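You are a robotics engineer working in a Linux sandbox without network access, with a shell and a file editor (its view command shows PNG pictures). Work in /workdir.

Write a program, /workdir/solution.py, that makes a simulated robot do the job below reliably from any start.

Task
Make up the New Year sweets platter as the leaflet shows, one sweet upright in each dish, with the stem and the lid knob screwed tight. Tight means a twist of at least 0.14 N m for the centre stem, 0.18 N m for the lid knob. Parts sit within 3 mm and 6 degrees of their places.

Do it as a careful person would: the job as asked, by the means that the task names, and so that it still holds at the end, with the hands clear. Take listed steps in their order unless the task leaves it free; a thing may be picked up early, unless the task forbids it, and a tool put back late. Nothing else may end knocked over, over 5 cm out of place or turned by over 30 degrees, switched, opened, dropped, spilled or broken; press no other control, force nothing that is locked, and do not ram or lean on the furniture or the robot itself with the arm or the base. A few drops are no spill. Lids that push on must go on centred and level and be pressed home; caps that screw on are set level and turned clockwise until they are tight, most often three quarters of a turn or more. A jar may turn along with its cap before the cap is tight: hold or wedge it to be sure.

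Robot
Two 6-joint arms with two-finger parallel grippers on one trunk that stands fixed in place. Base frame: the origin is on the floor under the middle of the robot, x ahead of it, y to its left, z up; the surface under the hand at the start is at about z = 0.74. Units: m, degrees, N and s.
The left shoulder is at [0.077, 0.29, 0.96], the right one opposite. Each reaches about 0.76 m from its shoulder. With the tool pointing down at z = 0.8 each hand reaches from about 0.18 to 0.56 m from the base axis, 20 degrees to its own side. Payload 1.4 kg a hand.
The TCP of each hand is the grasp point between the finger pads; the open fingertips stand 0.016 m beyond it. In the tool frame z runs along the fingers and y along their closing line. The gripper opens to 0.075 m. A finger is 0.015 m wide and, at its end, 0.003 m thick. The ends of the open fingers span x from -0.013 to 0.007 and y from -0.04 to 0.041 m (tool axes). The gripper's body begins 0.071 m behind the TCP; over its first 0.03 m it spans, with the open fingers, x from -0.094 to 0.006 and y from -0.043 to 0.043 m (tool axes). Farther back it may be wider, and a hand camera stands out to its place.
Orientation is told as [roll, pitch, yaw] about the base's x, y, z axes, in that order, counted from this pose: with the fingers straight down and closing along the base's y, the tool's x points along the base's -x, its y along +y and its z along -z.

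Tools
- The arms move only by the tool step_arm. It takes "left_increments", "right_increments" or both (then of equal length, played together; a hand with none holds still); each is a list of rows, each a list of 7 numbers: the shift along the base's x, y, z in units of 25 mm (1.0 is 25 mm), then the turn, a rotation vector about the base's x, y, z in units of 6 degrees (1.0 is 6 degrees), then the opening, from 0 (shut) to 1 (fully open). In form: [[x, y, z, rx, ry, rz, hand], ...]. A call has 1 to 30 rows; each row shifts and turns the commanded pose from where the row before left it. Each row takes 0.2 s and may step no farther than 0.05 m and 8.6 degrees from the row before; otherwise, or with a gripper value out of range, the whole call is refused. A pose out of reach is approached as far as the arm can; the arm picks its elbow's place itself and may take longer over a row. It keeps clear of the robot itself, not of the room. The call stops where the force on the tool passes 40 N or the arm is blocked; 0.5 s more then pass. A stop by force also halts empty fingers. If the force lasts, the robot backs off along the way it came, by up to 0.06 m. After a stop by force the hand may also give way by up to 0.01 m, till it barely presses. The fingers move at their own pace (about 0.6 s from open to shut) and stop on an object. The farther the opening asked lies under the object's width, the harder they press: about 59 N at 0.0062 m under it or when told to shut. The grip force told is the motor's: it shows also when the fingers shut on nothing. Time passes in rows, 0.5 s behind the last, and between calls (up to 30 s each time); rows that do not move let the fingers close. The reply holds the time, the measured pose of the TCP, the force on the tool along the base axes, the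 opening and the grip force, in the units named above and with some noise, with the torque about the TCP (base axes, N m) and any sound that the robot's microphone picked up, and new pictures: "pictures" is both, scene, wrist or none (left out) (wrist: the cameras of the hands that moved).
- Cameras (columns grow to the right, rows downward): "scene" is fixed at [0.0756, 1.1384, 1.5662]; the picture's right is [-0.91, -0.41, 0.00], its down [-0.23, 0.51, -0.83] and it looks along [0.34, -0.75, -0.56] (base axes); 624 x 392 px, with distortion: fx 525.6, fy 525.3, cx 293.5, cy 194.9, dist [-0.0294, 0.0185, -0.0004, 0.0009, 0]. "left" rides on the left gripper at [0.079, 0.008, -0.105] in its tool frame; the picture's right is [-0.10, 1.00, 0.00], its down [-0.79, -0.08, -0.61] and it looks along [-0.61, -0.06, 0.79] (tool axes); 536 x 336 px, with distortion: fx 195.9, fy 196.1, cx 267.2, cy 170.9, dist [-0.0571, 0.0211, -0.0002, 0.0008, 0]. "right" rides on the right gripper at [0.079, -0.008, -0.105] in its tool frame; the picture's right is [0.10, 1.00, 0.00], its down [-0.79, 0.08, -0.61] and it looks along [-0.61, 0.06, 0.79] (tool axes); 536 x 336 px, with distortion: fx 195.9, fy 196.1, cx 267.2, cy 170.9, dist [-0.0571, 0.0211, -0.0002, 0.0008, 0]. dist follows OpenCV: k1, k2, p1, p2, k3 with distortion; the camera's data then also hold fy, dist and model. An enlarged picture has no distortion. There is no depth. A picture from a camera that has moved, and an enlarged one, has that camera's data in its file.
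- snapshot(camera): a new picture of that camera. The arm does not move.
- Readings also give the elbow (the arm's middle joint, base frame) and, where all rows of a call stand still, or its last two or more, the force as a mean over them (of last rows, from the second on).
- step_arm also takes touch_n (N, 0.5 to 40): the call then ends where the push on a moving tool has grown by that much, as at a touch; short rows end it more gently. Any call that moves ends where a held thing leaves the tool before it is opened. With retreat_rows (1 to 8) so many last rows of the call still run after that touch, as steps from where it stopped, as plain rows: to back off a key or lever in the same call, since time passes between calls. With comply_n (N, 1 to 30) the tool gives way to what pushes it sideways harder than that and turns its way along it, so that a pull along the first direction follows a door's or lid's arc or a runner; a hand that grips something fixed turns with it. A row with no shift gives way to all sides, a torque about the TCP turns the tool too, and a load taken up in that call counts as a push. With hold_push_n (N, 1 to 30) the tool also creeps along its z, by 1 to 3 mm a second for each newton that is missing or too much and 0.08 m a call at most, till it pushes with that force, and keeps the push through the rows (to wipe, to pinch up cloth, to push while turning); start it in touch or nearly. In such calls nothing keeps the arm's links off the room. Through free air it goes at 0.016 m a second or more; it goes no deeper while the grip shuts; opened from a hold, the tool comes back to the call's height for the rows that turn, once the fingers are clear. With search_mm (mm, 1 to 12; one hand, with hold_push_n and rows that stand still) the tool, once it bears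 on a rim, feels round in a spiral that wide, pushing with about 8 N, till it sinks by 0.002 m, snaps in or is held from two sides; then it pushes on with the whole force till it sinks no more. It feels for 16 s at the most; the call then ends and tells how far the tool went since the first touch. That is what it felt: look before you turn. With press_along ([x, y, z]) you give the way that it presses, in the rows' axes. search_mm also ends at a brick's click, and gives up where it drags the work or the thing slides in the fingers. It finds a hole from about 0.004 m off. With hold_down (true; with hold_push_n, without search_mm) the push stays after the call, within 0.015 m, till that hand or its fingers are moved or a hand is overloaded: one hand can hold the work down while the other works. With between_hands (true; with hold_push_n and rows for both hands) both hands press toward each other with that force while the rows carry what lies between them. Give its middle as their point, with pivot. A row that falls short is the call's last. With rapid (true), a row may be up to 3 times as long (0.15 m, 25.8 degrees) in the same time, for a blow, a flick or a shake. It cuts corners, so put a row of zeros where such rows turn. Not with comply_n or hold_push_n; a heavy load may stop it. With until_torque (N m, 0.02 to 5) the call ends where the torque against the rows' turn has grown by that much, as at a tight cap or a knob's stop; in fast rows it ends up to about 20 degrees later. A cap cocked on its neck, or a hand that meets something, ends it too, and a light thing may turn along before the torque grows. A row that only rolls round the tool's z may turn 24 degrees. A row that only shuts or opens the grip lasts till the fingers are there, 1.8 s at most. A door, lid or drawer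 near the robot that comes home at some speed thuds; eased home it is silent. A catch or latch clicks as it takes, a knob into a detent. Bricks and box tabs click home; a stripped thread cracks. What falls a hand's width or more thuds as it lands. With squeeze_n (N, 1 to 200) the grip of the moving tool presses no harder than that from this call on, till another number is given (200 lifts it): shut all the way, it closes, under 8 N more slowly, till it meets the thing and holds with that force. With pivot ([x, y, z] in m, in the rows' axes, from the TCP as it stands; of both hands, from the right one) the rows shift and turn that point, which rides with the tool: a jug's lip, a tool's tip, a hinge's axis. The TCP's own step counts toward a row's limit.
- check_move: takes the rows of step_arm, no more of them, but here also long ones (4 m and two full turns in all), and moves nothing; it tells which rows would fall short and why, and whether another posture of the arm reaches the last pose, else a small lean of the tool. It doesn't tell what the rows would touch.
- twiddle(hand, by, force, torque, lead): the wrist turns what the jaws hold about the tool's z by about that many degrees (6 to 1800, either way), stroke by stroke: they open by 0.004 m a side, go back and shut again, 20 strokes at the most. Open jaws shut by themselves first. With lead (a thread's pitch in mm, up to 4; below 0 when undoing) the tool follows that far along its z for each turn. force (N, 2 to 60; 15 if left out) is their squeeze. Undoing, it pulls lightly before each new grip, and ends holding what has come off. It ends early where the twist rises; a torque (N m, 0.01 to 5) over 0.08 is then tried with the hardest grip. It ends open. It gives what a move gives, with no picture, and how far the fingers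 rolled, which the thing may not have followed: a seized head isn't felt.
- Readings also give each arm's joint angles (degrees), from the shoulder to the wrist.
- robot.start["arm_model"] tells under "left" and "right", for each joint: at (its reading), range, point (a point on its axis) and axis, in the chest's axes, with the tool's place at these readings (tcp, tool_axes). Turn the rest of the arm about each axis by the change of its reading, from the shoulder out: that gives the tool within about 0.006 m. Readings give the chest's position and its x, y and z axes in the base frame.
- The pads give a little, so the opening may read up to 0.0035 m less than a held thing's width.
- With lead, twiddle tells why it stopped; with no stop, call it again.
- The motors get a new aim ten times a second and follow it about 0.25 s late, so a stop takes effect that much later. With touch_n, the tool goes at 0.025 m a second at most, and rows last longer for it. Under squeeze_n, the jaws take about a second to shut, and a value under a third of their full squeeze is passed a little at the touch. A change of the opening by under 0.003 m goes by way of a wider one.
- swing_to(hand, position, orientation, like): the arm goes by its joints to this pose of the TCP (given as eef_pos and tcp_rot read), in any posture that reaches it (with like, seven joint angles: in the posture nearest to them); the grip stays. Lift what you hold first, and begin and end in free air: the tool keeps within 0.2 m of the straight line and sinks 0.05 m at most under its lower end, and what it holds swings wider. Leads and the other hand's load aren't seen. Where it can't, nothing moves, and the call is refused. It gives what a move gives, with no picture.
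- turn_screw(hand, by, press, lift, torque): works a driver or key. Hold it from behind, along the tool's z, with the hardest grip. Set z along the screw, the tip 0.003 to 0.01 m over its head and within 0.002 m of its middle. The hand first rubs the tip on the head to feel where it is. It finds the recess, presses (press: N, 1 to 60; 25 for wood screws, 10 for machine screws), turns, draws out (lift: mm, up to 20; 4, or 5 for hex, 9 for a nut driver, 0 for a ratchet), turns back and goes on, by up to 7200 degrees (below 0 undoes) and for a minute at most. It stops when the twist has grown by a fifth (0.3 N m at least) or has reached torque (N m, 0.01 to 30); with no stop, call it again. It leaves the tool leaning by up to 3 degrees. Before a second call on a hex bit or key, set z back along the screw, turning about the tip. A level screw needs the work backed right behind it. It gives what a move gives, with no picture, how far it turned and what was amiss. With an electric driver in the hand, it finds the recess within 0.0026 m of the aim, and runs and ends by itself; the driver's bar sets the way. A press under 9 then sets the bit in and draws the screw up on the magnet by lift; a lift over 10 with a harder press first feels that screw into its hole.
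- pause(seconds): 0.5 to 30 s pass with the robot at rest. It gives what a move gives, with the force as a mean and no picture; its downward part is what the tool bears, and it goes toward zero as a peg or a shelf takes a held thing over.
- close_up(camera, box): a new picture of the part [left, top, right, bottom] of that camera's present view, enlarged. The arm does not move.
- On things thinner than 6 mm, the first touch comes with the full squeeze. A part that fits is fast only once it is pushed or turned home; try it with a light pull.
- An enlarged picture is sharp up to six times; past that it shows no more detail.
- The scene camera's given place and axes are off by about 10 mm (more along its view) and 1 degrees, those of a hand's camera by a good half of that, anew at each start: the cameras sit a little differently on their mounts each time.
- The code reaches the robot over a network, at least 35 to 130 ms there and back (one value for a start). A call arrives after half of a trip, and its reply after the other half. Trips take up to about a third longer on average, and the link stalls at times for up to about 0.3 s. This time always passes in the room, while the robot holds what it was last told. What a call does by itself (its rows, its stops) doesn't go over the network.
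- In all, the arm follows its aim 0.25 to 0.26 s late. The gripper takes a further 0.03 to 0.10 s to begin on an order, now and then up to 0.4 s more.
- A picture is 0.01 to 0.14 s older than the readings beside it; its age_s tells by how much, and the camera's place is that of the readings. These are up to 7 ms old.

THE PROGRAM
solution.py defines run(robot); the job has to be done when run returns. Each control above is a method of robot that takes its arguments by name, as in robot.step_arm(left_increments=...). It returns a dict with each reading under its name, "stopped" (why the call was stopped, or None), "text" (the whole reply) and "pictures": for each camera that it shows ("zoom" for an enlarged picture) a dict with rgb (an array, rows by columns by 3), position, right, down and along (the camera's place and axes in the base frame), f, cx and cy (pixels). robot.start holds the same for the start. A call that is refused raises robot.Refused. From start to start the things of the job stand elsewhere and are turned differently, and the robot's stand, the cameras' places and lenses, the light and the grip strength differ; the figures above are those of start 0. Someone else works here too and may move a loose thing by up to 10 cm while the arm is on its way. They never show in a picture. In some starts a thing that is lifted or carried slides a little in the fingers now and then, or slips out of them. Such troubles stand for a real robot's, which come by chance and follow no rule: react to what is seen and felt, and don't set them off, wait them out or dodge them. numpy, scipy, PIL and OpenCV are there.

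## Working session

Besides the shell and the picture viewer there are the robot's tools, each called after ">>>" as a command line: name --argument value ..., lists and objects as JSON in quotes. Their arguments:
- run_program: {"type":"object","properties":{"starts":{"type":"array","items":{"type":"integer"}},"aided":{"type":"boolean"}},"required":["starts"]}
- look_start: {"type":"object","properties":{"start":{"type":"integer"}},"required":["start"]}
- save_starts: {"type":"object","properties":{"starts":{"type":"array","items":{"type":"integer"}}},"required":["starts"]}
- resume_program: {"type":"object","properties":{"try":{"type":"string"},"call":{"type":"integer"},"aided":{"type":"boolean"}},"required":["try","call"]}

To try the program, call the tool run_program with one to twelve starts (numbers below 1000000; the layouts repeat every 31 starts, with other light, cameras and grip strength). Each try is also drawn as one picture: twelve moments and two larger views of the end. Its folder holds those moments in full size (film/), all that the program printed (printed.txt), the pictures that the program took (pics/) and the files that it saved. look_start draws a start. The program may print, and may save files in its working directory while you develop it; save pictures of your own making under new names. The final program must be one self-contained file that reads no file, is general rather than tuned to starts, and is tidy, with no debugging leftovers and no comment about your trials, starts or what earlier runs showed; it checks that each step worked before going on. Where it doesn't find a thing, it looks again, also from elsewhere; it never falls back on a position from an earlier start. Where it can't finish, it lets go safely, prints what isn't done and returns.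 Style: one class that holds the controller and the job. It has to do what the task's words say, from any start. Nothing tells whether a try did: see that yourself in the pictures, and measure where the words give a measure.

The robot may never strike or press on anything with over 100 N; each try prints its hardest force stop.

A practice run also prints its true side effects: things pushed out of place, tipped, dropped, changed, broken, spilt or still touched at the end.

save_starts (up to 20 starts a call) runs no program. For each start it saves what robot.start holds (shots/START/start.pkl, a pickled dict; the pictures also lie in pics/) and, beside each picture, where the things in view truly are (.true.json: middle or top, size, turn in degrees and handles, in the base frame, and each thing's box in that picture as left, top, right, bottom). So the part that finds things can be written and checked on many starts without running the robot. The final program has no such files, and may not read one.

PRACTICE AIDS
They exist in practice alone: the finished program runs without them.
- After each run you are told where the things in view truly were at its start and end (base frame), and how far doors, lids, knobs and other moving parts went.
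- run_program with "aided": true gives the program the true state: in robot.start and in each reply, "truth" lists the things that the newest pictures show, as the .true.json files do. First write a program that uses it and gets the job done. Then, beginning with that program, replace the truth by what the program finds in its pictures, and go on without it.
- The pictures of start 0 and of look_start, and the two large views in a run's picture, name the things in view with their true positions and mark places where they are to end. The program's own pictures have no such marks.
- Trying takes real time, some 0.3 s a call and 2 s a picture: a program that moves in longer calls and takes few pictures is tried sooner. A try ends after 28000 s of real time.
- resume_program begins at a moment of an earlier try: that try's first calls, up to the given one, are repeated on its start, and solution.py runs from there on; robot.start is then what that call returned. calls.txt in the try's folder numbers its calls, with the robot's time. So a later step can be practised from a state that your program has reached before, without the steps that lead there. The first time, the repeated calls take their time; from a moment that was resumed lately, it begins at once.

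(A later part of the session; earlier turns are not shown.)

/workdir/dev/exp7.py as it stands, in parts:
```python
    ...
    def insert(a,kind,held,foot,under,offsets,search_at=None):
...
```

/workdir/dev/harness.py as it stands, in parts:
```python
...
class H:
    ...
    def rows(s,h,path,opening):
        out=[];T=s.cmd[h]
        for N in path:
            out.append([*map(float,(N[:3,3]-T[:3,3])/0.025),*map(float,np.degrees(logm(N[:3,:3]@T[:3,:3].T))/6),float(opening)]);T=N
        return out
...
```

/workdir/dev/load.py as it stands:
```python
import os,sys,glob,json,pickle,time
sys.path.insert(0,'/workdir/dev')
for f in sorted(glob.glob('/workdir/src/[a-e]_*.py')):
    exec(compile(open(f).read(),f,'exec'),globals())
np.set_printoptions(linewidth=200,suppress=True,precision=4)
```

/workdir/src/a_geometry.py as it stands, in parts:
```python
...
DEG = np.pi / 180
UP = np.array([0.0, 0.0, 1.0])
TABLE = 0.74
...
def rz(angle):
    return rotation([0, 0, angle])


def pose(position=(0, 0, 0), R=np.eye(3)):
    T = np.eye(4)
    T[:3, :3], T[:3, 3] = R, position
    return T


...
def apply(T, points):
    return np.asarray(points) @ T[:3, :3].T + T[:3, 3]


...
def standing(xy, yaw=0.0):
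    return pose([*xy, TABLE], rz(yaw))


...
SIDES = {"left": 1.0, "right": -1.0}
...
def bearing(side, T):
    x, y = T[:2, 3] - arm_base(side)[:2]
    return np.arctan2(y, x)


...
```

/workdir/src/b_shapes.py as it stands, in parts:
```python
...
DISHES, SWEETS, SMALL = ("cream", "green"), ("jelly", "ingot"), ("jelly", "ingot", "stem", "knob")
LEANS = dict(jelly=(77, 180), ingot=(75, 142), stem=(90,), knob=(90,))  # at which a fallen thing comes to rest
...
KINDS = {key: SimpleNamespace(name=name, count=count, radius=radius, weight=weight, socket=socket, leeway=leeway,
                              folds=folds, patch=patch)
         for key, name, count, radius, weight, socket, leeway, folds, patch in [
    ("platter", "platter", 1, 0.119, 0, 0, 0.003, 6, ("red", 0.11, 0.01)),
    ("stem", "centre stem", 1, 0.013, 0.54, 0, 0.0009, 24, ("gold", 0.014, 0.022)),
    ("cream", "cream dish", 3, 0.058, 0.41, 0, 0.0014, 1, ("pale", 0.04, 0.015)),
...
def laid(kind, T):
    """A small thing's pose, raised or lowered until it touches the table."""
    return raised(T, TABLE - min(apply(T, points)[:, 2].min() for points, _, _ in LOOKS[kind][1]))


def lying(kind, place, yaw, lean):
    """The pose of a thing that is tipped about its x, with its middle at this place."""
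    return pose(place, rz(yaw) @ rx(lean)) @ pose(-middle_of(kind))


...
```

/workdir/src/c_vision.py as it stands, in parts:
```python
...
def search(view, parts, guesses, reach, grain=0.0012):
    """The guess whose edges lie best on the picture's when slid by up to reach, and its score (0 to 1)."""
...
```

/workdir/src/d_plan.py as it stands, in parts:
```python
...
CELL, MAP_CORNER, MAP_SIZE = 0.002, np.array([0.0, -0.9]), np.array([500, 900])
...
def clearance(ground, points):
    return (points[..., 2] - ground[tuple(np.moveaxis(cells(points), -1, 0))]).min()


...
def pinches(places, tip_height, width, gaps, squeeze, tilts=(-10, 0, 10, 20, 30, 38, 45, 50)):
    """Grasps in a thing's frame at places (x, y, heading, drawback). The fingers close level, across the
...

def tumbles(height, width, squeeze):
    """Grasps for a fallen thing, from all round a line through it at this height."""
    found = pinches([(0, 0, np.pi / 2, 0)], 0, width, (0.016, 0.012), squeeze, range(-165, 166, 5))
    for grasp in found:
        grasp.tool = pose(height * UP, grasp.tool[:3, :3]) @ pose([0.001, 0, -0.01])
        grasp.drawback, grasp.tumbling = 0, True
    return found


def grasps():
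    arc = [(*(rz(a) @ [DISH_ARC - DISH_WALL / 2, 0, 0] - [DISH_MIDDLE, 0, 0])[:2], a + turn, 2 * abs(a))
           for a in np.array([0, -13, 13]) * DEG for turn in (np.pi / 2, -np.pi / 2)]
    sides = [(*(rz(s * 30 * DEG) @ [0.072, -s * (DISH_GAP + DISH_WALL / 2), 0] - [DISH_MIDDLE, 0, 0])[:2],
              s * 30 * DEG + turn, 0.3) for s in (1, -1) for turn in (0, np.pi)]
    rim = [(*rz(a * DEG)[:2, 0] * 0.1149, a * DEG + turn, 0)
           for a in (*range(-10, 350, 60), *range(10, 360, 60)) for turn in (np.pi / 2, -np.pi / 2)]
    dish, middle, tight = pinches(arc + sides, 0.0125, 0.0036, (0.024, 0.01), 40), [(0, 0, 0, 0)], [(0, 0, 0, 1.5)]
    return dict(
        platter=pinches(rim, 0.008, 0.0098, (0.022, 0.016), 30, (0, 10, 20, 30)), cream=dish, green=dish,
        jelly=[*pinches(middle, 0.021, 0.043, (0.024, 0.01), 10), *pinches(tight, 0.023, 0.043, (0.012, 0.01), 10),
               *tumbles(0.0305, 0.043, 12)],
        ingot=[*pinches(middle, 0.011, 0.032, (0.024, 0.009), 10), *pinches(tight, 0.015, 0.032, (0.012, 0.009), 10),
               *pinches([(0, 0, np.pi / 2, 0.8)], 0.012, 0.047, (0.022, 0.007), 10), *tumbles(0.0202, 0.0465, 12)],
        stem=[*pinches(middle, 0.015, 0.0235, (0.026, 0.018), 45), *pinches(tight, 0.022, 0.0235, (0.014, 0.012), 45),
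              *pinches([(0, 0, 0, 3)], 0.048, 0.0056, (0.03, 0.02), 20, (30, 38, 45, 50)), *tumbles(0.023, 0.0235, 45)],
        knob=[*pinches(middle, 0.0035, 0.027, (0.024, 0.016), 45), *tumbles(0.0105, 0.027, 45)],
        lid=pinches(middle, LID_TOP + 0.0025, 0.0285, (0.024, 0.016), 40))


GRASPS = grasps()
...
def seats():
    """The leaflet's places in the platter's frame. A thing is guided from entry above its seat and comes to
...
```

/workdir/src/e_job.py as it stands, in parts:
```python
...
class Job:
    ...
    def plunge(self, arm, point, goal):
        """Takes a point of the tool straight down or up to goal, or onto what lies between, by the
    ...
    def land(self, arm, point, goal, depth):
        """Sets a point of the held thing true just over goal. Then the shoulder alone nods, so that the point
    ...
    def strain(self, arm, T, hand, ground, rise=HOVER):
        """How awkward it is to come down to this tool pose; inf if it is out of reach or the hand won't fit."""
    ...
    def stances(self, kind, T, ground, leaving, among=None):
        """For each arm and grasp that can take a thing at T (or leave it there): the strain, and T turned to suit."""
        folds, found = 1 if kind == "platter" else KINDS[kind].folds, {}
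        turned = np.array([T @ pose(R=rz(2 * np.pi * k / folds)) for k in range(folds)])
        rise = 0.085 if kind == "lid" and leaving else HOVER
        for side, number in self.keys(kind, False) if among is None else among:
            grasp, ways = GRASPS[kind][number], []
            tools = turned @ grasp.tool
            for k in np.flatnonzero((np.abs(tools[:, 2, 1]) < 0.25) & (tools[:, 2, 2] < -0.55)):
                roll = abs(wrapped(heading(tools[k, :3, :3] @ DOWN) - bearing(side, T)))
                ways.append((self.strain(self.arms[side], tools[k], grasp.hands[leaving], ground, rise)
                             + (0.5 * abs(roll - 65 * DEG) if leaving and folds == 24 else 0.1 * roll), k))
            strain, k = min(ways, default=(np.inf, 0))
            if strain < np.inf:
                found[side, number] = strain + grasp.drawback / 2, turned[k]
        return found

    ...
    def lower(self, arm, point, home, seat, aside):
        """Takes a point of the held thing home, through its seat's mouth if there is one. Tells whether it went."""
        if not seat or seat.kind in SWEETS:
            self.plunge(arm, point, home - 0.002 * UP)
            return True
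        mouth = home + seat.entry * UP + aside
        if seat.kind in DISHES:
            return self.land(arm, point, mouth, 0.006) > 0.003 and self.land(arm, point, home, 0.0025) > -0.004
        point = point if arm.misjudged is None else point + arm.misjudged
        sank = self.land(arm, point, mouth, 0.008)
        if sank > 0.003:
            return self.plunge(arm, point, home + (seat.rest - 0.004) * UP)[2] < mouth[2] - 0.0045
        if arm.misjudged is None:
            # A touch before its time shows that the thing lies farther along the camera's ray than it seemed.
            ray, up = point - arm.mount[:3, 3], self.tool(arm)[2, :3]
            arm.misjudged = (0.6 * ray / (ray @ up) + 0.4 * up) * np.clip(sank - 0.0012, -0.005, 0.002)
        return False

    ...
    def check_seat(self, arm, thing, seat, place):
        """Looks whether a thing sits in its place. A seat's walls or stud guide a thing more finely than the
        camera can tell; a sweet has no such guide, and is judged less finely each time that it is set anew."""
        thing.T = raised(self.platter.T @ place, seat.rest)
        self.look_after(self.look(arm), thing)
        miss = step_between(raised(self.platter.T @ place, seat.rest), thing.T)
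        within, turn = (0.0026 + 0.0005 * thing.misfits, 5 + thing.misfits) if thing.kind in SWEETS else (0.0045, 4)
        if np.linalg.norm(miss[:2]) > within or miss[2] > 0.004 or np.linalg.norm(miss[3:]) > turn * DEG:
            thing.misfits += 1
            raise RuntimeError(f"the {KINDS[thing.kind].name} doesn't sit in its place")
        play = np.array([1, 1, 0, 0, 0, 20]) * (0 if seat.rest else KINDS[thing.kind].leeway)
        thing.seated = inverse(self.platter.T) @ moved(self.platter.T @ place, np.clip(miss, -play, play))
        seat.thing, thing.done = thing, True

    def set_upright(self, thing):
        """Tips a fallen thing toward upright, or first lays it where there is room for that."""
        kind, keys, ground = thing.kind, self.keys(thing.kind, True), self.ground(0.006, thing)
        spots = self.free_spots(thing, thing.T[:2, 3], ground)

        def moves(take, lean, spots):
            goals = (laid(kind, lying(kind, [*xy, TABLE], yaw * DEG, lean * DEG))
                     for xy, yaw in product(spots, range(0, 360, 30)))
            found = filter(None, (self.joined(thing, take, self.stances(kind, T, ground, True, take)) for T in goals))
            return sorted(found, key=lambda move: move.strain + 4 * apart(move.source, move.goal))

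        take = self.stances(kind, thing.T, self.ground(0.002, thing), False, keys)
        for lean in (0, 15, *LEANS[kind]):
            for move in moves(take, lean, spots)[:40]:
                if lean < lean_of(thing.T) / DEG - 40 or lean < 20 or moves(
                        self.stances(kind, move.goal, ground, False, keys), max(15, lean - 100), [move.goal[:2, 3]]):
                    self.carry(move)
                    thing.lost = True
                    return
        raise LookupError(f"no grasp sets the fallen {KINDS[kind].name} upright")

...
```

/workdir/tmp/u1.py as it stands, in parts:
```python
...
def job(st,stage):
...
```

```bash
cd /workdir; grep -n -A14 "carry .* \(jelly\|ingot\).*seat" runs/022_start7/out.txt | cut -c1-190 | sed -n 1,110p
```

```text
269: 504  992.2  carry left jelly#8 [299.7 -113.7 0.0 y-60] to [475.6 28.0 10.0 y-96] seat strain 0.16 tilt 20 at [-6.  0.]
270- 507  998.7    look_after -> jelly [299.5 -112.2 0.0 y-60] err mm [-9.5 -5.2] z 0.0 yaw 0.0 tilt est 0.0 true 0
271- 509 1002.3    trim 4 1.4 -> 0.5 1 calls
272- 510 1006.4     plunge -> miss [-0.3 -0.7 -0.1] at z 26.4 F [-0.8, 2.1, 1.8] M [0.03, 0.03, 0.0] w 0.0667
273- 510 1006.4    descend -> miss [-0.3 -0.7 -0.1]
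274- 512 1010.4   pick -> F [-1.3, 2.4, -0.2] M [-0.04, -0.02, 0.01] w 0.0432
275- 513 1013.0   plunge -> miss [ 0.2 -0.6 -1.4] at z 61.3 F [0.8, -1.7, -2.0] M [-0.03, -0.04, 0.01] w 0.0432
276- 516 1017.1   look_after -> platter [408.7 32.3 0.0 y-6] err mm [-8.3 -8.7] z 0.0 yaw -0.9 tilt est 0.0 true 0
277- 517 1017.1   check_hold change [ 0.5 -0.9  0.3 -0.5 -0.7  0.1] err mm [-8.6 -9.9] z 2.8 yaw 0.0 tilt est 1.7 true 2
278- 519 1022.6   plunge -> miss [2.4 0.9 2.9] at z 10.9 F [0.1, 1.1, 1.6] M [0.02, 0.01, -0.04] w 0.0432
279- 522 1028.8   plunge -> miss [-0.9 -0.7 -0.6] at z 98.0 F [2.1, -0.9, -1.3] M [-0.04, -0.03, -0.01] w 0.0532
280- 523 1028.8    look_after -> jelly [478.0 24.1 10.4 y-96] err mm [-8.9 -9.6] z 0.4 yaw 0.0 tilt est 1.2 true 0
281- 523 1028.8  PRINT Trying again: the jelly cup doesn't sit in its place.
282- 523 1028.8  recover 
283- 526 1034.7   plunge -> miss [ 0.2 -0.2 -0.7] at z 139.3 F [3.4, -1.7, -0.9] M [0.0, -0.06, -0.02] w 0.0653
--
285: 526 1034.7  carry left jelly#8 [478.0 24.1 10.4 y-36] to [475.9 26.5 10.0 y-96] seat strain 0.51 tilt 10 at [-4.  0.]
286- 529 1039.9    look_after -> jelly [478.2 25.2 10.4 y-36] err mm [-8.8 -8.6] z 0.4 yaw 0.0 tilt est 0.9 true 0
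287- 530 1041.8    trim 4 2.0 -> 0.7 1 calls
288- 531 1046.1     plunge -> miss [-1.3 -0.7 -1.6] at z 34.5 F [-5.2, 3.5, 2.2] M [-0.02, 0.07, -0.04] w 0.0671
289- 531 1046.1    descend -> miss [-1.3 -0.7 -1.6]
290- 533 1050.1   pick -> F [1.9, -1.8, 1.7] M [-0.01, -0.02, -0.05] w 0.0434
291- 534 1052.8   plunge -> miss [ 0.2 -0.7  0.3] at z 71.8 F [3.8, -2.2, -2.3] M [-0.06, -0.02, -0.02] w 0.0434
292- 537 1056.9   look_after -> platter [409.9 34.0 0.0 y-5] err mm [-7.1 -7. ] z 0.0 yaw -0.5 tilt est 0.0 true 0
293- 538 1056.9   check_hold change [ 0.4 -0.9  0.2 -0.5 -0.6  0.1] err mm [-7.8 -7.4] z 2.4 yaw 0.0 tilt est 1.5 true 2
294- 540 1060.8   trim 4 1.2 -> 0.1 1 calls
295- 541 1064.0   plunge -> miss [ 0.9 -0.1  2.7] at z 10.7 F [-0.7, 0.8, 2.9] M [0.03, 0.1, 0.0] w 0.0434
296- 544 1070.3   plunge -> miss [-0.8 -0.8 -1.7] at z 95.1 F [3.8, -1.8, -2.1] M [-0.04, -0.05, -0.04] w 0.0533
297- 545 1070.3    look_after -> jelly [477.1 25.9 10.4 y-95] err mm [-7.9 -7.9] z 0.4 yaw 0.0 tilt est 0.9 true 0
298- 545 1070.3   check_seat -> jelly [ 0.7 -1.9  0. ]
299- 545 1070.3  == advance jelly
300: 545 1070.3  carry left jelly#10 [324.8 159.1 0.0 y-15] to [381.3 95.6 10.0 y40] seat strain 0.12 tilt 10 at [-4.  0.]
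301- 548 1077.9    look_after -> jelly [326.4 158.4 0.0 y-15] err mm [-4.6 -6.6] z 0.0 yaw 0.0 tilt est 0.0 true 0
302- 550 1083.9     plunge -> miss [ 1.1 -0.6  0.7] at z 26.5 F [0.1, 1.6, 2.4] M [0.05, 0.08, 0.03] w 0.0673
303- 550 1083.9    descend -> miss [ 1.1 -0.6  0.7]
304- 552 1087.8   pick -> F [-1.2, 0.8, -0.1] M [-0.03, -0.04, -0.03] w 0.0431
305- 553 1090.5   plunge -> miss [ 0.  -0.4 -0.4] at z 62.9 F [1.5, -0.4, -2.6] M [0.0, -0.02, 0.01] w 0.0431
306- 556 1094.4   look_after -> platter [410.9 34.1 0.0 y-5] err mm [-6.1 -6.9] z 0.0 yaw -0.2 tilt est 0.0 true 0
307- 557 1094.4   check_hold change [ 0.6  0.8  0.6  0.6 -0.3  0. ] err mm [-6.4 -5.7] z 2.4 yaw 0.0 tilt est 1.8 true 2
308- 558 1098.1   plunge -> miss [0.3 0.5 2.6] at z 10.6 F [-2.6, 0.4, 3.8] M [0.08, 0.03, 0.03] w 0.0431
309- 561 1104.2   plunge -> miss [-0.4 -0.8 -0.7] at z 97.7 F [1.6, -0.4, -2.1] M [-0.03, -0.05, -0.01] w 0.0530
310- 562 1104.2    look_after -> jelly [382.7 94.9 10.4 y40] err mm [-6.4 -6.1] z 0.4 yaw 0.0 tilt est 0.5 true 0
311- 562 1104.2   check_seat -> jelly [ 0.3 -0.4  0. ]
312- 562 1104.2  == advance jelly
313: 562 1104.2  carry right jelly#9 [324.3 -174.2 0.0 y30] to [371.5 -21.1 10.0 y-20] seat strain 0.07 tilt 10 at [-4.  0.]
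314- 566 1114.0    look_after -> jelly [326.1 -173.7 0.0 y30] err mm [-9.9 -6.7] z 0.0 yaw 0.0 tilt est 0.0 true 0
315- 567 1118.5     plunge -> miss [-3.1  0.5 -1.4] at z 24.4 F [-1.8, -0.9, 1.9] M [-0.01, 0.06, 0.0] w 0.0668
316- 568 1120.1     trim 3 1.8 -> 1.6 1 calls
317- 569 1121.7     trim 1 3.1 -> 2.5 1 calls
318- 569 1121.7    descend -> miss [-0.1  0.5  2.5]
319- 571 1125.3   pick -> F [0.4, 1.0, 0.2] M [0.01, 0.02, -0.01] w 0.0430
320- 572 1128.0   plunge -> miss [2.5 0.1 1.8] at z 66.9 F [2.5, 1.8, -2.0] M [0.04, -0.03, 0.0] w 0.0430
321- 575 1132.1   look_after -> platter [409.4 34.3 0.0 y-6] err mm [-7.6 -6.7] z 0.0 yaw -0.5 tilt est 0.0 true 0
322- 576 1132.1   check_hold change [ 2.1 -0.6 -0.2 -0.3 -1.2 -0. ] err mm [-7.5 -6. ] z 3.0 yaw 0.0 tilt est 3.2 true 2
323- 578 1137.5   plunge -> miss [-1.1  0.5  3.1] at z 11.1 F [-1.5, -2.9, 2.8] M [-0.06, 0.0, 0.0] w 0.0427
324- 581 1143.6   plunge -> miss [2.  0.4 3.4] at z 105.0 F [3.4, 3.1, -1.1] M [0.01, 0.0, 0.04] w 0.0530
325- 582 1143.6    look_after -> jelly [368.6 -21.4 10.2 y-21] err mm [-7.4 -6.3] z 0.2 yaw 0.0 tilt est 0.4 true 0
326- 582 1143.6   check_seat -> jelly [-2.  -0.6  0. ]
327- 582 1143.6  == advance jelly
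--
329: 582 1143.6  carry left ingot#12 [357.1 207.3 0.0 y0] to [449.2 89.0 10.0 y-35] seat strain 0.18 tilt 20 at [-6.  0.]
330- 586 1153.2    look_after -> ingot [359.1 206.3 0.0 y-0] err mm [-2.9 -5.7] z 0.0 yaw -1.2 tilt est 0.0 true 0
331- 587 1155.0    trim 4 2.4 -> 0.4 1 calls
332- 588 1159.1     plunge -> miss [-2.6  0.4 -0.8] at z 15.6 F [-2.6, 0.9, 1.7] M [0.02, 0.04, 0.02] w 0.0563
333- 589 1160.8     trim 3 1.7 -> 0.4 1 calls
334- 589 1160.8    descend -> miss [-0.9  0.4 -0.6]
335- 591 1164.2   pick -> F [-0.6, 1.2, -0.1] M [-0.03, -0.03, 0.0] w 0.0306
336- 592 1166.9   plunge -> miss [ 1.6 -0.3  0.8] at z 53.0 F [1.7, -0.4, -2.5] M [-0.01, -0.04, 0.03] w 0.0306
337- 595 1170.7   look_after -> platter [410.2 34.2 0.0 y-6] err mm [-6.8 -6.8] z 0.0 yaw -0.6 tilt est 0.0 true 0
338- 596 1170.7   check_hold change [-0.1 -0.3 -0.3 -0.8  0.6  1.9] err mm [-5.7 -7.2] z 1.8 yaw 0.1 tilt est 1.4 true 2
339- 598 1173.0   look_after -> platter [410.8 33.6 0.0 y-6] err mm [-6.2 -7.4] z 0.0 yaw -0.5 tilt est 0.0 true 0
340- 599 1173.0   check_hold change [-0.1  0.1 -0.   0.1  0.1  0.1] err mm [-5.  -6.7] z 1.9 yaw -0.4 tilt est 1.7 true 2
341- 600 1176.8   plunge -> miss [0.5 0.7 2.4] at z 10.4 F [-2.7, 0.0, 3.6] M [0.02, 0.08, -0.01] w 0.0305
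342- 603 1182.9   plunge -> miss [-0.4 -0.8 -0. ] at z 87.9 F [2.8, -1.4, -1.9] M [-0.05, -0.04, -0.01] w 0.0404
343- 604 1182.9    look_after -> ingot [450.0 87.7 9.5 y-38] err mm [-6.  -7.4] z -0.5 yaw -3.4 tilt est 0.2 true 0
--
346: 604 1182.9  carry right ingot#13 [325.7 -284.0 0.0 y60] to [343.5 40.6 10.0 y85] seat strain 0.19 tilt 10 at [-4.  0.]
347- 608 1192.5    look_after -> ingot [325.8 -283.0 0.0 y59] err mm [-10.2  -7. ] z 0.0 yaw 0.9 tilt est 0.0 true 0
348- 610 1198.5     plunge -> miss [-0.6  0.8  0.8] at z 16.6 F [-1.5, -0.1, 2.4] M [-0.01, 0.05, 0.0] w 0.0558
349- 610 1198.5    descend -> miss [-0.6  0.8  0.8]
350- 612 1202.0   pick -> F [-0.8, -0.4, 1.0] M [0.02, -0.04, 0.0] w 0.0306
351- 613 1204.6   plunge -> miss [2.9 0.1 0.9] at z 54.3 F [1.8, 0.8, -2.6] M [0.02, -0.06, 0.0] w 0.0306
352- 616 1209.7   look_after -> platter [410.1 32.0 0.0 y-6] err mm [-6.9 -9. ] z 0.0 yaw -0.5 tilt est 0.0 true 0
353- 617 1209.7   check_hold change [-0.1  0.7  0.3  0.4  0.4 -0.9] err mm [-6.4 -7.1] z 2.6 yaw -1.1 tilt est 1.7 true 1
354- 620 1215.1   trim 4 1.6 -> 1.0 2 calls
355- 621 1215.1   look_after -> platter [409.2 33.6 0.0 y-5] err mm [-7.8 -7.4] z 0.0 yaw -0.5 tilt est 0.0 true 0
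356- 622 1215.1   check_hold change [-0.2  0.1  0.   0.1  0.5 -0.8] err mm [-8.7 -6. ] z 2.8 yaw -1.2 tilt est 1.3 true 1
357- 624 1217.1   look_after -> platter [408.5 33.2 0.0 y-5] err mm [-8.5 -7.8] z 0.0 yaw -0.4 tilt est 0.0 true 0
358- 625 1217.1   check_hold change [-0.2  0.1  0.1  0.   0.5 -1.2] err mm [-8.8 -6.5] z 2.4 yaw -2.6 tilt est 1.4 true 2
359- 627 1222.5   plunge -> miss [-2.4 -0.9  3.8] at z 11.8 F [-4.2, -3.5, 3.5] M [-0.04, 0.05, -0.03] w 0.0306
360- 630 1228.7   plunge -> miss [2.6 0.6 2.1] at z 92.1 F [3.5, 3.4, -1.4] M [0.04, -0.05, 0.0] w 0.0405
--
366: 634 1234.7  carry left ingot#13 [339.4 37.5 9.6 y-93] to [341.3 40.0 10.0 y-95] seat strain 0.21 tilt 10 at [-4.  0.]
367- 638 1247.2    look_after -> ingot [340.5 36.2 9.2 y-94] err mm [-7.5 -7. ] z -0.8 yaw -0.7 tilt est 0.7 true 0
368- 640 1251.1    trim 4 1.5 -> 0.4 1 calls
369- 641 1255.2     plunge -> miss [ 1.  -0.4  0.3] at z 25.4 F [-1.0, 0.4, 1.8] M [0.0, 0.03, 0.0] w 0.0554
370- 641 1255.2    descend -> miss [ 1.  -0.4  0.3]
371- 643 1258.9   pick -> F [-1.6, 2.1, 0.7] M [-0.03, -0.03, -0.01] w 0.0306
372- 644 1261.5   plunge -> miss [ 0.3 -0.6  0.4] at z 62.6 F [1.5, -0.6, -2.7] M [-0.03, -0.05, -0.02] w 0.0306
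373- 647 1264.0   look_after -> platter [410.1 33.2 0.0 y-5] err mm [-6.9 -7.8] z 0.0 yaw -0.4 tilt est 0.0 true 0
374- 648 1264.0   check_hold change [-0.4  0.3  0.   0.2  0.7 -0.5] err mm [-8.1 -7.5] z 0.6 yaw -1.4 tilt est 0.9 true 1
375- 650 1267.6   trim 4 1.4 -> 0.6 1 calls
376- 651 1267.6   look_after -> platter [410.2 33.9 0.0 y-5] err mm [-6.8 -7.1] z 0.0 yaw -0.3 tilt est 0.0 true 0
377- 652 1267.6   check_hold change [ 0.  -0.2  0.  -0.1 -0.1  0.1] err mm [-7.5 -7.5] z 0.3 yaw -1.3 tilt est 1.9 true 2
378- 653 1271.3   plunge -> miss [ 1.3 -0.2  1.6] at z 9.6 F [-1.3, 1.2, 1.9] M [0.03, 0.07, 0.01] w 0.0306
379- 656 1277.4   plunge -> miss [-0.  -1.  -0.7] at z 86.8 F [1.3, -1.8, -2.2] M [-0.04, -0.03, 0.0] w 0.0414
380- 657 1277.4    look_after -> ingot [342.8 40.0 9.7 y-96] err mm [-8.2 -7. ] z -0.3 yaw -1.6 tilt est 0.3 true 0
--
383: 657 1277.4  carry right ingot#11 [514.9 -140.4 0.0 y-39] to [438.0 -27.8 10.0 y25] seat strain 0.16 tilt 10 at [-4.  0.]
384- 661 1288.9    look_after -> ingot [516.5 -138.8 0.0 y-30] err mm [-7.5 -9.8] z 0.0 yaw -0.9 tilt est 0.0 true 0
```

```bash
cd /workdir; cat > tmp/s1.py <<'EOF'
import sys;sys.path.insert(0,'/workdir/dev')
from load import *
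import re
num=lambda s:np.array([float(x) for x in re.findall(r'-?\d+\.?\d*',s)])
S=seats();rows={'jelly':[],'ingot':[]}
for f in sorted(glob.glob(f'/workdir/runs/{sys.argv[1]}_start*/out.txt')):
    L=open(f).read().split('\n');cur=None
    for l in L:
        if ' carry ' in l:
            m=re.search(r'carry (\w+) (\w+)#.* to \[(.*?)\] (\w+) strain \S+ tilt (\S+)',l);cur=dict(side=m[1],kind=m[2],goal=num(m[3]),tilt=float(m[5])) if m[4]=='seat' and m[2] in rows else None
        elif cur and 'look_after -> platter' in l and 'no truth' not in l:
            m=re.search(r'platter \[(.*?)\] err mm \[(.*?)\] z \S+ yaw (\S+)',l);cur['P']=num(m[1]);cur['Pe']=num(m[2]);cur['Py']=float(m[3])
        elif cur and 'check_hold' in l and 'no truth' not in l: cur['He']=num(re.search(r'err mm \[(.*?)\]',l)[1]);cur.pop('miss',None)
        elif cur and 'plunge ->' in l and 'He' in cur and 'miss' not in cur: cur['miss']=num(re.search(r'miss \[(.*?)\]',l)[1])
        elif cur and 'look_after -> '+cur['kind'] in l and 'miss' in cur and 'P' in cur and 'no truth' not in l:
            m=re.search(r'\[(.*?)\] err mm \[(.*?)\]',l);est=num(m[1])[:2];true=est-num(m[2])
            P=standing(cur['P'][:2]/1e3,cur['P'][3]*DEG);s=min((s for s in S if s.kind==cur['kind']),key=lambda s:np.linalg.norm((P@s.T)[:2,3]*1e3-cur['goal'][:2]))
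            G=P@s.T;R=rz(bearing(cur['side'],G))[:2,:2];g=G[:2,3]*1e3
            Pt=standing((cur['P'][:2]-cur['Pe'])/1e3,(cur['P'][3]-cur['Py'])*DEG);gt=(Pt@s.T)[:2,3]*1e3
            percept=-(cur['He']-(g-gt));motion=true-(g+R@cur['miss'][:2]-cur['He']);sg=np.array([1,SIDES[cur['side']]])
            rows[cur['kind']].append(np.r_[R.T@(true-gt)*sg,R.T@percept*sg,cur['miss'][:2]*sg,R.T@motion*sg,cur['tilt']]);cur=None
for k,v in rows.items():
    v=np.array(v);print(k,len(v),'total(r,t) percept(r,t) plunge(r,t) motion(r,t)\n mean',v.mean(0).round(1),'\n sd  ',v.std(0).round(1))
    print(v[np.hypot(v[:,0],v[:,1])>2.7].round(1))
EOF
python3 tmp/s1.py 022
```

```text
jelly 37 total(r,t) percept(r,t) plunge(r,t) motion(r,t)
 mean [-0.4 -0.5 -0.3 -0.1 -0.1  0.  -0.1 -0.5 15.4] 
 sd   [1.5 1.1 0.9 0.9 1.1 0.6 0.5 0.6 6. ]
[[-2.9 -2.3 -0.9 -0.5 -0.9 -0.3 -1.1 -1.5 10. ]
 [-3.8 -2.1 -0.5 -1.4 -3.  -0.4 -0.3 -0.3 10. ]
 [-2.7 -2.1 -1.1 -1.3 -1.5 -0.4 -0.1 -0.4  0. ]
 [ 2.9  0.4  0.1  0.2  2.4  0.9  0.5 -0.7 20. ]
 [-1.6 -2.2 -1.4 -0.6  0.  -1.5 -0.2 -0.  10. ]]
ingot 39 total(r,t) percept(r,t) plunge(r,t) motion(r,t)
 mean [-0.3  0.  -0.   0.1  0.1  0.1 -0.4 -0.3 13.1] 
 sd   [1.9 0.9 1.1 0.8 1.2 0.5 0.5 0.6 5.1]
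[[-1.5 -3.  -0.6 -2.3 -0.9  0.6  0.  -1.4 20. ]
 [ 5.7 -0.6  2.5 -0.1  3.4  0.4 -0.2 -0.9 10. ]
 [ 2.5 -1.9  1.8 -0.9  1.3 -0.  -0.6 -1.  10. ]
 [ 2.7  0.6  0.8  1.4  1.4 -0.5  0.6 -0.3  0. ]
 [-2.9  1.8 -0.2  1.4 -1.8  0.8 -0.9 -0.4 10. ]
 [-3.9  1.  -0.4  0.8 -2.4  0.9 -1.1 -0.7 10. ]
 [-3.6 -0.1 -1.4  0.4 -1.4  0.3 -0.8 -0.7 10. ]]
```

```bash
cd /workdir; sed -i "s/R.T@motion\*sg,cur\['tilt'\]\])/R.T@motion*sg,cur['tilt'],cur['miss'][2]-2])/" tmp/s1.py; cat >> tmp/s1.py <<'EOF'
    for c,n in ((2,'percept r'),(4,'plunge r'),(3,'percept t')):
        print(n,'corr with z',np.corrcoef(v[:,c],v[:,9])[0,1].round(2),'tilt',np.corrcoef(v[:,c],v[:,8])[0,1].round(2),'slope',np.polyfit(v[:,9],v[:,c],1).round(2))
EOF
python3 tmp/s1.py 022 | grep -v "^ \[\|^\[\["; cat tmp/rep1.txt
```

```text
jelly 37 total(r,t) percept(r,t) plunge(r,t) motion(r,t)
 mean [-0.4 -0.5 -0.3 -0.1 -0.1  0.  -0.1 -0.5 15.4  0.7] 
 sd   [1.5 1.1 0.9 0.9 1.1 0.6 0.5 0.6 6.  0.6]
percept r corr with z 0.0 tilt 0.06 slope [ 0.01 -0.28]
plunge r corr with z 0.11 tilt 0.3 slope [ 0.22 -0.21]
percept t corr with z 0.32 tilt 0.22 slope [ 0.49 -0.41]
ingot 39 total(r,t) percept(r,t) plunge(r,t) motion(r,t)
 mean [-0.3  0.  -0.   0.1  0.1  0.1 -0.4 -0.3 13.1  0.8] 
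 sd   [1.9 0.9 1.1 0.8 1.2 0.5 0.5 0.6 5.1 0.8]
percept r corr with z 0.35 tilt -0.54 slope [ 0.5  -0.43]
plunge r corr with z -0.2 tilt 0.09 slope [-0.32  0.39]
percept t corr with z -0.27 tilt -0.29 slope [-0.29  0.38]
```

```bash
cd /workdir; cat > tmp/u2.py <<'EOF'
import sys;sys.path.insert(0,'/workdir/tmp')
from u1 import *
j=job(0,0)
for t in j.things[1:]: t.lost=True
j.platter.lost=True
for kind in SMALL:
    t=next(t for t in j.things if t.kind==kind)
    G=[g for g in GRASPS[kind] if g.tumbling];print(kind,len(G))
    for lean in (0,15,*LEANS[kind]):
        T=laid(kind,lying(kind,[.4,.1,0],0,lean*DEG));ok=[]
        for k,g in enumerate(G):
            for f in range(KINDS[kind].folds):
                tool=T@pose(R=rz(2*np.pi*f/KINDS[kind].folds))@g.tool
                if abs(tool[2,1])<.25 and tool[2,2]<-.55 and clearance(np.full(MAP_SIZE,TABLE),apply(tool,g.hands[0]))>.001: ok.append(round(g.tilt/DEG))
        print('  lean',lean,sorted(set(ok)))
EOF
python3 tmp/u2.py; sed -n 22,60p runs/022_start10/out.txt | cut -c1-200
```

```text
jelly 67
  lean 0 [-50, -45, -40, -35, -30, -25, -20, -15, -10, -5, 0, 5, 10, 15, 20, 25, 30, 35, 40, 45, 50, 55]
  lean 15 [-65, -60, -55, -50, -45, -40, -35, -30, -25, -20, -15, -10, -5, 0, 5, 10, 15, 20, 25, 30, 35, 40, 45, 50, 55, 60, 65, 70]
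  lean 77 [-120, -115, -110, -105, -100, -95, -90, -85, -80, -75, -70, -65, -60, -55, -50, -45, -40, -35, -30, -25, 30, 35, 40, 45, 50, 55, 60, 65, 70, 75, 80, 85, 90, 95, 100, 105, 110, 115, 120, 125, 130]
  lean 180 []
ingot 67
  lean 0 [-45, -40, -35, -30, -25, -20, -15, -10, -5, 0, 5, 10, 15, 20, 25, 30, 35, 40, 45, 50]
  lean 15 [-60, -55, -50, -45, -40, -35, -30, -25, -20, -15, -10, -5, 0, 5, 10, 15, 20, 25, 30, 35, 40, 45, 50, 55, 60, 65, 70]
  lean 75 [-115, -110, -105, -100, -95, -90, -85, -80, -75, -70, -65, -60, -55, -50, -45, -40, -35, -30, -25, 35, 40, 45, 50, 55, 60, 65, 70, 75, 80, 85, 90, 95, 100, 105, 110, 115, 120, 125]
  lean 142 [-165, -160, -155, -150, -145, -140, -135, -130, -125, -120, -115, -110, -105, -100, -95, 105, 110, 115, 120, 125, 130, 135, 140, 145, 150, 155, 160, 165]
stem 67
  lean 0 [-45, -40, -35, -30, -25, -20, -15, -10, -5, 0, 5, 10, 15, 20, 25, 30, 35, 40, 45, 50, 55]
  lean 15 [-60, -55, -50, -45, -40, -35, -30, -25, -20, -15, -10, -5, 0, 5, 10, 15, 20, 25, 30, 35, 40, 45, 50, 55, 60, 65, 70]
  lean 90 [-130, -125, -120, -115, -110, -105, -100, -95, -90, -85, -80, -75, -70, -65, -60, -55, -50, -45, -40, 50, 55, 60, 65, 70, 75, 80, 85, 90, 95, 100, 105, 110, 115, 120, 125, 130, 135, 140]
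knob 67
  lean 0 [-40, -35, -30, -25, -20, -15, -10, -5, 0, 5, 10, 15, 20, 25, 30, 35, 40, 45, 50]
  lean 15 [-55, -50, -45, -40, -35, -30, -25, -20, -15, -10, -5, 0, 5, 10, 15, 20, 25, 30, 35, 40, 45, 50, 55, 60, 65]
  lean 90 [-130, -125, -120, -115, -110, -105, -100, -95, -90, -85, -80, -75, -70, -65, -60, -55, -50, -45, -40, 50, 55, 60, 65, 70, 75, 80, 85, 90, 95, 100, 105, 110, 115, 120, 125, 130, 135, 140]
      left [ 0.5  0.4 -1.2  4.6  0.3 -0.7] [ 1.8 -0.7 -1.7] [-0.29 -0.44 -0.18] [-0.5  0.3 -8.6] [-0.01 -0.92]
      right [ 0.2  0.4 -0.5  4.7  0.9 -2.1] [0.1 0.9 3.3] [ 0.17  0.19 -0.31] [ 0.5 -0.3 -8.2] [ 0.24 -1.36]
  56   79.9  == draw_platter
  56   79.9  carry left jelly#9 [305.5 63.3 0.0 y-45] to [390.0 205.0 0.0 y45] spot strain 0.07 tilt 10 at [-4.  0.]
  60  118.2    look_after -> jelly [307.4 62.4 0.0 y-45] err mm [-13.6  -1.6] z 0.0 yaw 0.0 tilt est 0.0 true 0
  62  124.2     plunge -> miss [-2.5  0.2 -1.5] at z 24.3 F [-3.2, 2.1, 0.8] M [0.04, 0.03, 0.01] w 0.0669
  63  125.8     trim 1 2.9 -> 1.6 1 calls
  63  125.8    descend -> miss [-1.5  0.2  0.5]
  65  129.6   pick -> F [0.7, -0.6, -0.6] M [0.04, 0.04, -0.02] w 0.0432
  66  132.3   plunge -> miss [ 2.3 -0.3  1. ] at z 64.1 F [1.4, -2.6, -2.1] M [-0.05, -0.06, 0.0] w 0.0432
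  68  136.1      !! stop: stopped in row 11 (left hand): the held thing left the tool; the commanded pose is now the measured one
  69  136.8  PRINT Trying again: stopped in row 11 (left hand): the held thing left the tool; the commanded pose is now the measured one.
  69  136.8  recover 
  72  142.8   plunge -> miss [ 2.3 -0.3  1.7] at z 120.6 F [3.3, -1.7, -0.9] M [0.02, -0.04, -0.02] w 0.0238
  75  146.0  recognise -> jelly False [365.1 138.6 0.0 y0] err mm [-6.9 10.6] z 15.0 yaw 0.0 tilt est 0.0 true 77
  78  150.3  recognise -> jelly False [365.1 138.6 0.0 y0] err mm [-6.9 10.6] z 15.0 yaw 0.0 tilt est 0.0 true 77
  81  155.6  recognise -> jelly False [365.1 138.6 0.0 y0] err mm [-6.9 10.6] z 15.0 yaw 0.0 tilt est 0.0 true 77
  84  159.9  recognise -> jelly False [365.1 138.6 0.0 y0] err mm [-6.9 10.6] z 15.0 yaw 0.0 tilt est 0.0 true 77
  87  163.4  recognise -> jelly False [365.1 138.6 0.0 y0] err mm [-6.9 10.6] z 15.0 yaw 0.0 tilt est 0.0 true 77
  90  168.3  recognise -> jelly False [365.1 138.6 0.0 y0] err mm [-6.9 10.6] z 15.0 yaw 0.0 tilt est 0.0 true 77
  93  173.4  recognise -> jelly False [365.1 138.6 0.0 y0] err mm [-6.9 10.6] z 15.0 yaw 0.0 tilt est 0.0 true 77
  96  177.7  recognise -> jelly False [365.1 138.6 0.0 y0] err mm [-6.9 10.6] z 15.0 yaw 0.0 tilt est 0.0 true 77
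  99  181.8  recognise -> jelly False [365.1 138.6 0.0 y0] err mm [-6.9 10.6] z 15.0 yaw 0.0 tilt est 0.0 true 77
 102  186.1  recognise -> jelly False [365.1 138.6 0.0 y0] err mm [-6.9 10.6] z 15.0 yaw 0.0 tilt est 0.0 true 77
 105  192.2  recognise -> jelly False [365.1 138.6 0.0 y0] err mm [-6.9 10.6] z 15.0 yaw 0.0 tilt est 0.0 true 77
 108  196.6  recognise -> jelly False [365.1 138.6 0.0 y0] err mm [-6.9 10.6] z 15.0 yaw 0.0 tilt est 0.0 true 77
 112  204.2  recognise -> jelly False [365.1 138.6 0.0 y0] err mm [-6.9 10.6] z 15.0 yaw 0.0 tilt est 0.0 true 77
 115  209.2  recognise -> jelly False [365.1 138.6 0.0 y0] err mm [-6.9 10.6] z 15.0 yaw 0.0 tilt est 0.0 true 77
 118  214.6  recognise -> jelly False [365.1 138.6 0.0 y0] err mm [-6.9 10.6] z 15.0 yaw 0.0 tilt est 0.0 true 77
 121  218.8  recognise -> jelly False [365.1 138.6 0.0 y0] err mm [-6.9 10.6] z 15.0 yaw 0.0 tilt est 0.0 true 77
 124  223.2  recognise -> jelly False [365.1 138.6 0.0 y0] err mm [-6.9 10.6] z 15.0 yaw 0.0 tilt est 0.0 true 77
 127  227.5  recognise -> jelly False [365.1 138.6 0.0 y0] err mm [-6.9 10.6] z 15.0 yaw 0.0 tilt est 0.0 true 77
 130  233.8  recognise -> jelly False [365.1 138.6 0.0 y0] err mm [-6.9 10.6] z 15.0 yaw 0.0 tilt est 0.0 true 77
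 133  238.6  recognise -> jelly False [365.1 138.6 0.0 y0] err mm [-6.9 10.6] z 15.0 yaw 0.0 tilt est 0.0 true 77
 133  238.6  PRINT Giving up: a jelly cup is not to be found.
 133  238.6  recover 
 136  242.1   plunge -> miss [0. 0. 0.] at z 159.9 F [2.6, -0.4, -0.2] M [-0.04, 0.02, -0.01] w 0.0747
 138  246.3  PRINT Not done: centre stem, cream dish, cream dish, cream dish, green dish, green dish, green dish, jelly cup, jelly cup, jelly cup, chocolate ingot, chocolate ingot, chocolate ingot, li
 139  246.3  VERDICT 15 bad: st 183.5 BAD z-12 y0 t0, li 365.3 BAD z-16 y0 t0, kn 336.7 BAD z-68 y0 t0, cr 222.3 BAD z-6 y-172 t0, je 227.0 BAD z-8 y0 t77, gr 302.0 BAD z-6 y-55 t0, in 251.0 BAD z-10 
```

```bash
cd /workdir; cat dev/ed.py; cat > tmp/ed6.py <<'EOF'
import sys;sys.path.insert(0,'/workdir/dev')
from ed import *
D,E='/workdir/src/d_plan.py','/workdir/src/e_job.py'
def rep(f,a,b):
    s=open(f).read();assert s.count(a)==1,(s.count(a),a);open(f,'w').write(s.replace(a,b))
rep(D,'''def tumbles(height, width, squeeze):
    """Grasps for a fallen thing, from all round a line through it at this height."""
    found = pinches([(0, 0, np.pi / 2, 0)], 0, width, (0.016, 0.012), squeeze, range(-165, 166, 5))''','''def tumbles(height, width, squeeze, tilts=range(-165, 166, 5)):
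    """Grasps for a fallen thing, from all round a line through it at this height."""
    found = pinches([(0, 0, np.pi / 2, 0)], 0, width, (0.016, 0.012), squeeze, tilts)''')
rep(D,"*tumbles(0.0305, 0.043, 12)],","*tumbles(0.0305, 0.043, 12), *tumbles(0.012, 0.034, 12, [*range(-160, -120, 5), *range(125, 161, 5)])],")
rep(E,"(np.abs(tools[:, 2, 1]) < 0.25)","(np.abs(tools[:, 2, 1]) < 0.55)")
rep(E,"""                ways.append((self.strain(self.arms[side], tools[k], grasp.hands[leaving], ground, rise)
""","""                ways.append((self.strain(self.arms[side], tools[k], grasp.hands[leaving], ground, rise) + 2 * abs(tools[k, 2, 1])
""")
rep(E,"for lean in (0, 15, *LEANS[kind]):","for lean in (0, 15, LEANS[kind][0], 105):")
rep(E,'''            self.plunge(arm, point, home - 0.002 * UP)
            return True
''','''            end = self.plunge(arm, point, home - 0.002 * UP)
            if seat and np.linalg.norm((end - home)[:2]) > 0.001:
                self.land(arm, point, np.r_[home[:2], end[2]], 0.0012)
            return True
''')
rep(E,"(0.0026 + 0.0005 * thing.misfits, 5 + thing.misfits)","(0.0021 + 0.0003 * thing.misfits, 5 + thing.misfits)")
EOF
python3 tmp/ed6.py; cat tmp/rep1.txt; timeout 500 python3 tmp/u1.py 0
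```

```text
def sub(p,*pairs):
    p='/workdir/'+p;s=open(p).read()
    for a,b in zip(pairs[::2],pairs[1::2]):
        assert s.count(a)==1,(p,a,s.count(a));s=s.replace(a,b)
    open(p,'w').write(s)
def between(p,a,b,new):
    p='/workdir/'+p;s=open(p).read();assert s.count(a)==1,(a,s.count(a));i=s.index(a);j=s.index(b,i+1) if b else len(s);open(p,'w').write(s[:i]+new+s[j:])
A,B,C,D,E='src/a_geometry.py src/b_shapes.py src/c_vision.py src/d_plan.py src/e_job.py'.split()
jelly 77 [0.53 0.2 ] axis 128 ['l 77>0 d0 s0.4 tool 27>50'] cpu 8
jelly 77 [0.41 0.25] axis -97 ['l 77>0 d1 s0.2 tool 32>45'] cpu 15
jelly 77 [ 0.56 -0.14] axis 116 ['r 77>0 d7 s0.7 tool 26>55'] cpu 8
jelly 77 [0.41 0.18] axis -8 ['l 77>15 d1 s0.6 tool 19>50'] cpu 2
jelly 180 [0.37 0.18] axis -69 ['l 180>105 d1 s0.0 tool 45>30', 'l 105>0 d2 s0.2 tool 55>50'] cpu 11
jelly 180 [ 0.46 -0.17] axis 152 ['r 180>105 d4 s0.1 tool 45>30', 'r 105>77 d3 s0.1 tool nan>28', 'r 77>0 d1 s0.8 tool 26>55'] cpu 19
jelly 180 [ 0.56 -0.13] axis -52 ['r 180>105 d2 s0.3 tool 30>45', 'r 105>77 d12 s0.3 tool 25>53', 'l 77>0 d14 s2.0 tool 44>35'] cpu 13
jelly 180 [0.48 0.21] axis 68 ['l 180>105 d3 s0.1 tool 50>25', 'l 105>0 d1 s0.5 tool 55>50'] cpu 9
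ingot 75 [0.58 0.22] axis 76 ['l 75>75 d6 s2.0 tool 10>10', 'l 75>0 d1 s0.2 tool 25>50'] cpu 2
ingot 75 [ 0.52 -0.1 ] axis 174 ['FAIL'] cpu 0
ingot 75 [0.56 0.23] axis -85 ['l 75>15 d1 s1.4 tool 15>45'] cpu 1
ingot 75 [0.54 0.24] axis -106 ['l 75>0 d1 s0.2 tool 25>50'] cpu 1
ingot 142 [0.57 0.18] axis -154 ['l 142>75 d4 s0.2 tool 27>40', 'l 75>15 d0 s1.3 tool 15>45'] cpu 1
ingot 142 [ 0.43 -0.21] axis -161 ['r 142>75 d2 s0.1 tool 37>30', 'r 75>0 d1 s0.2 tool 25>50'] cpu 2
ingot 142 [ 0.47 -0.33] axis 169 ['r 142>75 d1 s0.1 tool 47>20', 'r 75>0 d1 s0.2 tool 30>45'] cpu 2
ingot 142 [ 0.32 -0.14] axis 65 ['r 142>75 d4 s0.1 tool 17>50', 'r 75>15 d1 s0.1 tool 10>50'] cpu 2
stem 90 [ 0.46 -0.19] axis -3 ['r 90>90 d3 s0.1 tool 0>0', 'r 90>15 d1 s0.3 tool 20>55'] cpu 9
stem 90 [0.42 0.14] axis 135 ['l 90>15 d3 s0.2 tool 40>35'] cpu 5
stem 90 [ 0.4  -0.02] axis 124 ['FAIL'] cpu 1
stem 90 [0.38 0.07] axis -110 ['FAIL'] cpu 1
knob 90 [ 0.54 -0.31] axis 47 ['r 90>90 d6 s0.1 tool 10>10', 'r 90>15 d1 s1.3 tool 25>50'] cpu 7
knob 90 [ 0.52 -0.16] axis 7 ['r 90>90 d1 s0.1 tool 10>10', 'r 90>15 d1 s1.8 tool 25>50'] cpu 6
knob 90 [ 0.58 -0.16] axis -24 ['r 90>90 d10 s0.1 tool 25>25', 'r 90>15 d1 s1.1 tool 25>50'] cpu 6
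knob 90 [0.55 0.14] axis 150 ['FAIL'] cpu 1/workdir/tmp/u1.py:34: RuntimeWarning: invalid value encountered in arccos
  def carry(m): ev.append(f'{m.arm.side[0]} {lean_of(m.source)/DEG:.0f}>{lean_of(m.goal)/DEG:.0f} d{apart(m.source,m.goal)*100:.0f} s{m.strain:.1f} tool {np.arccos(-(m.source@m.grasp.tool)[2,2])/DEG:.0f}>{np.arccos(-(m.goal@m.grasp.tool)[2,2])/DEG:.0f}');t.T=settled(kind,m.goal) if lean_of(m.goal)>20*DEG else standing(m.goal[:2,3],heading(m.goal))
```

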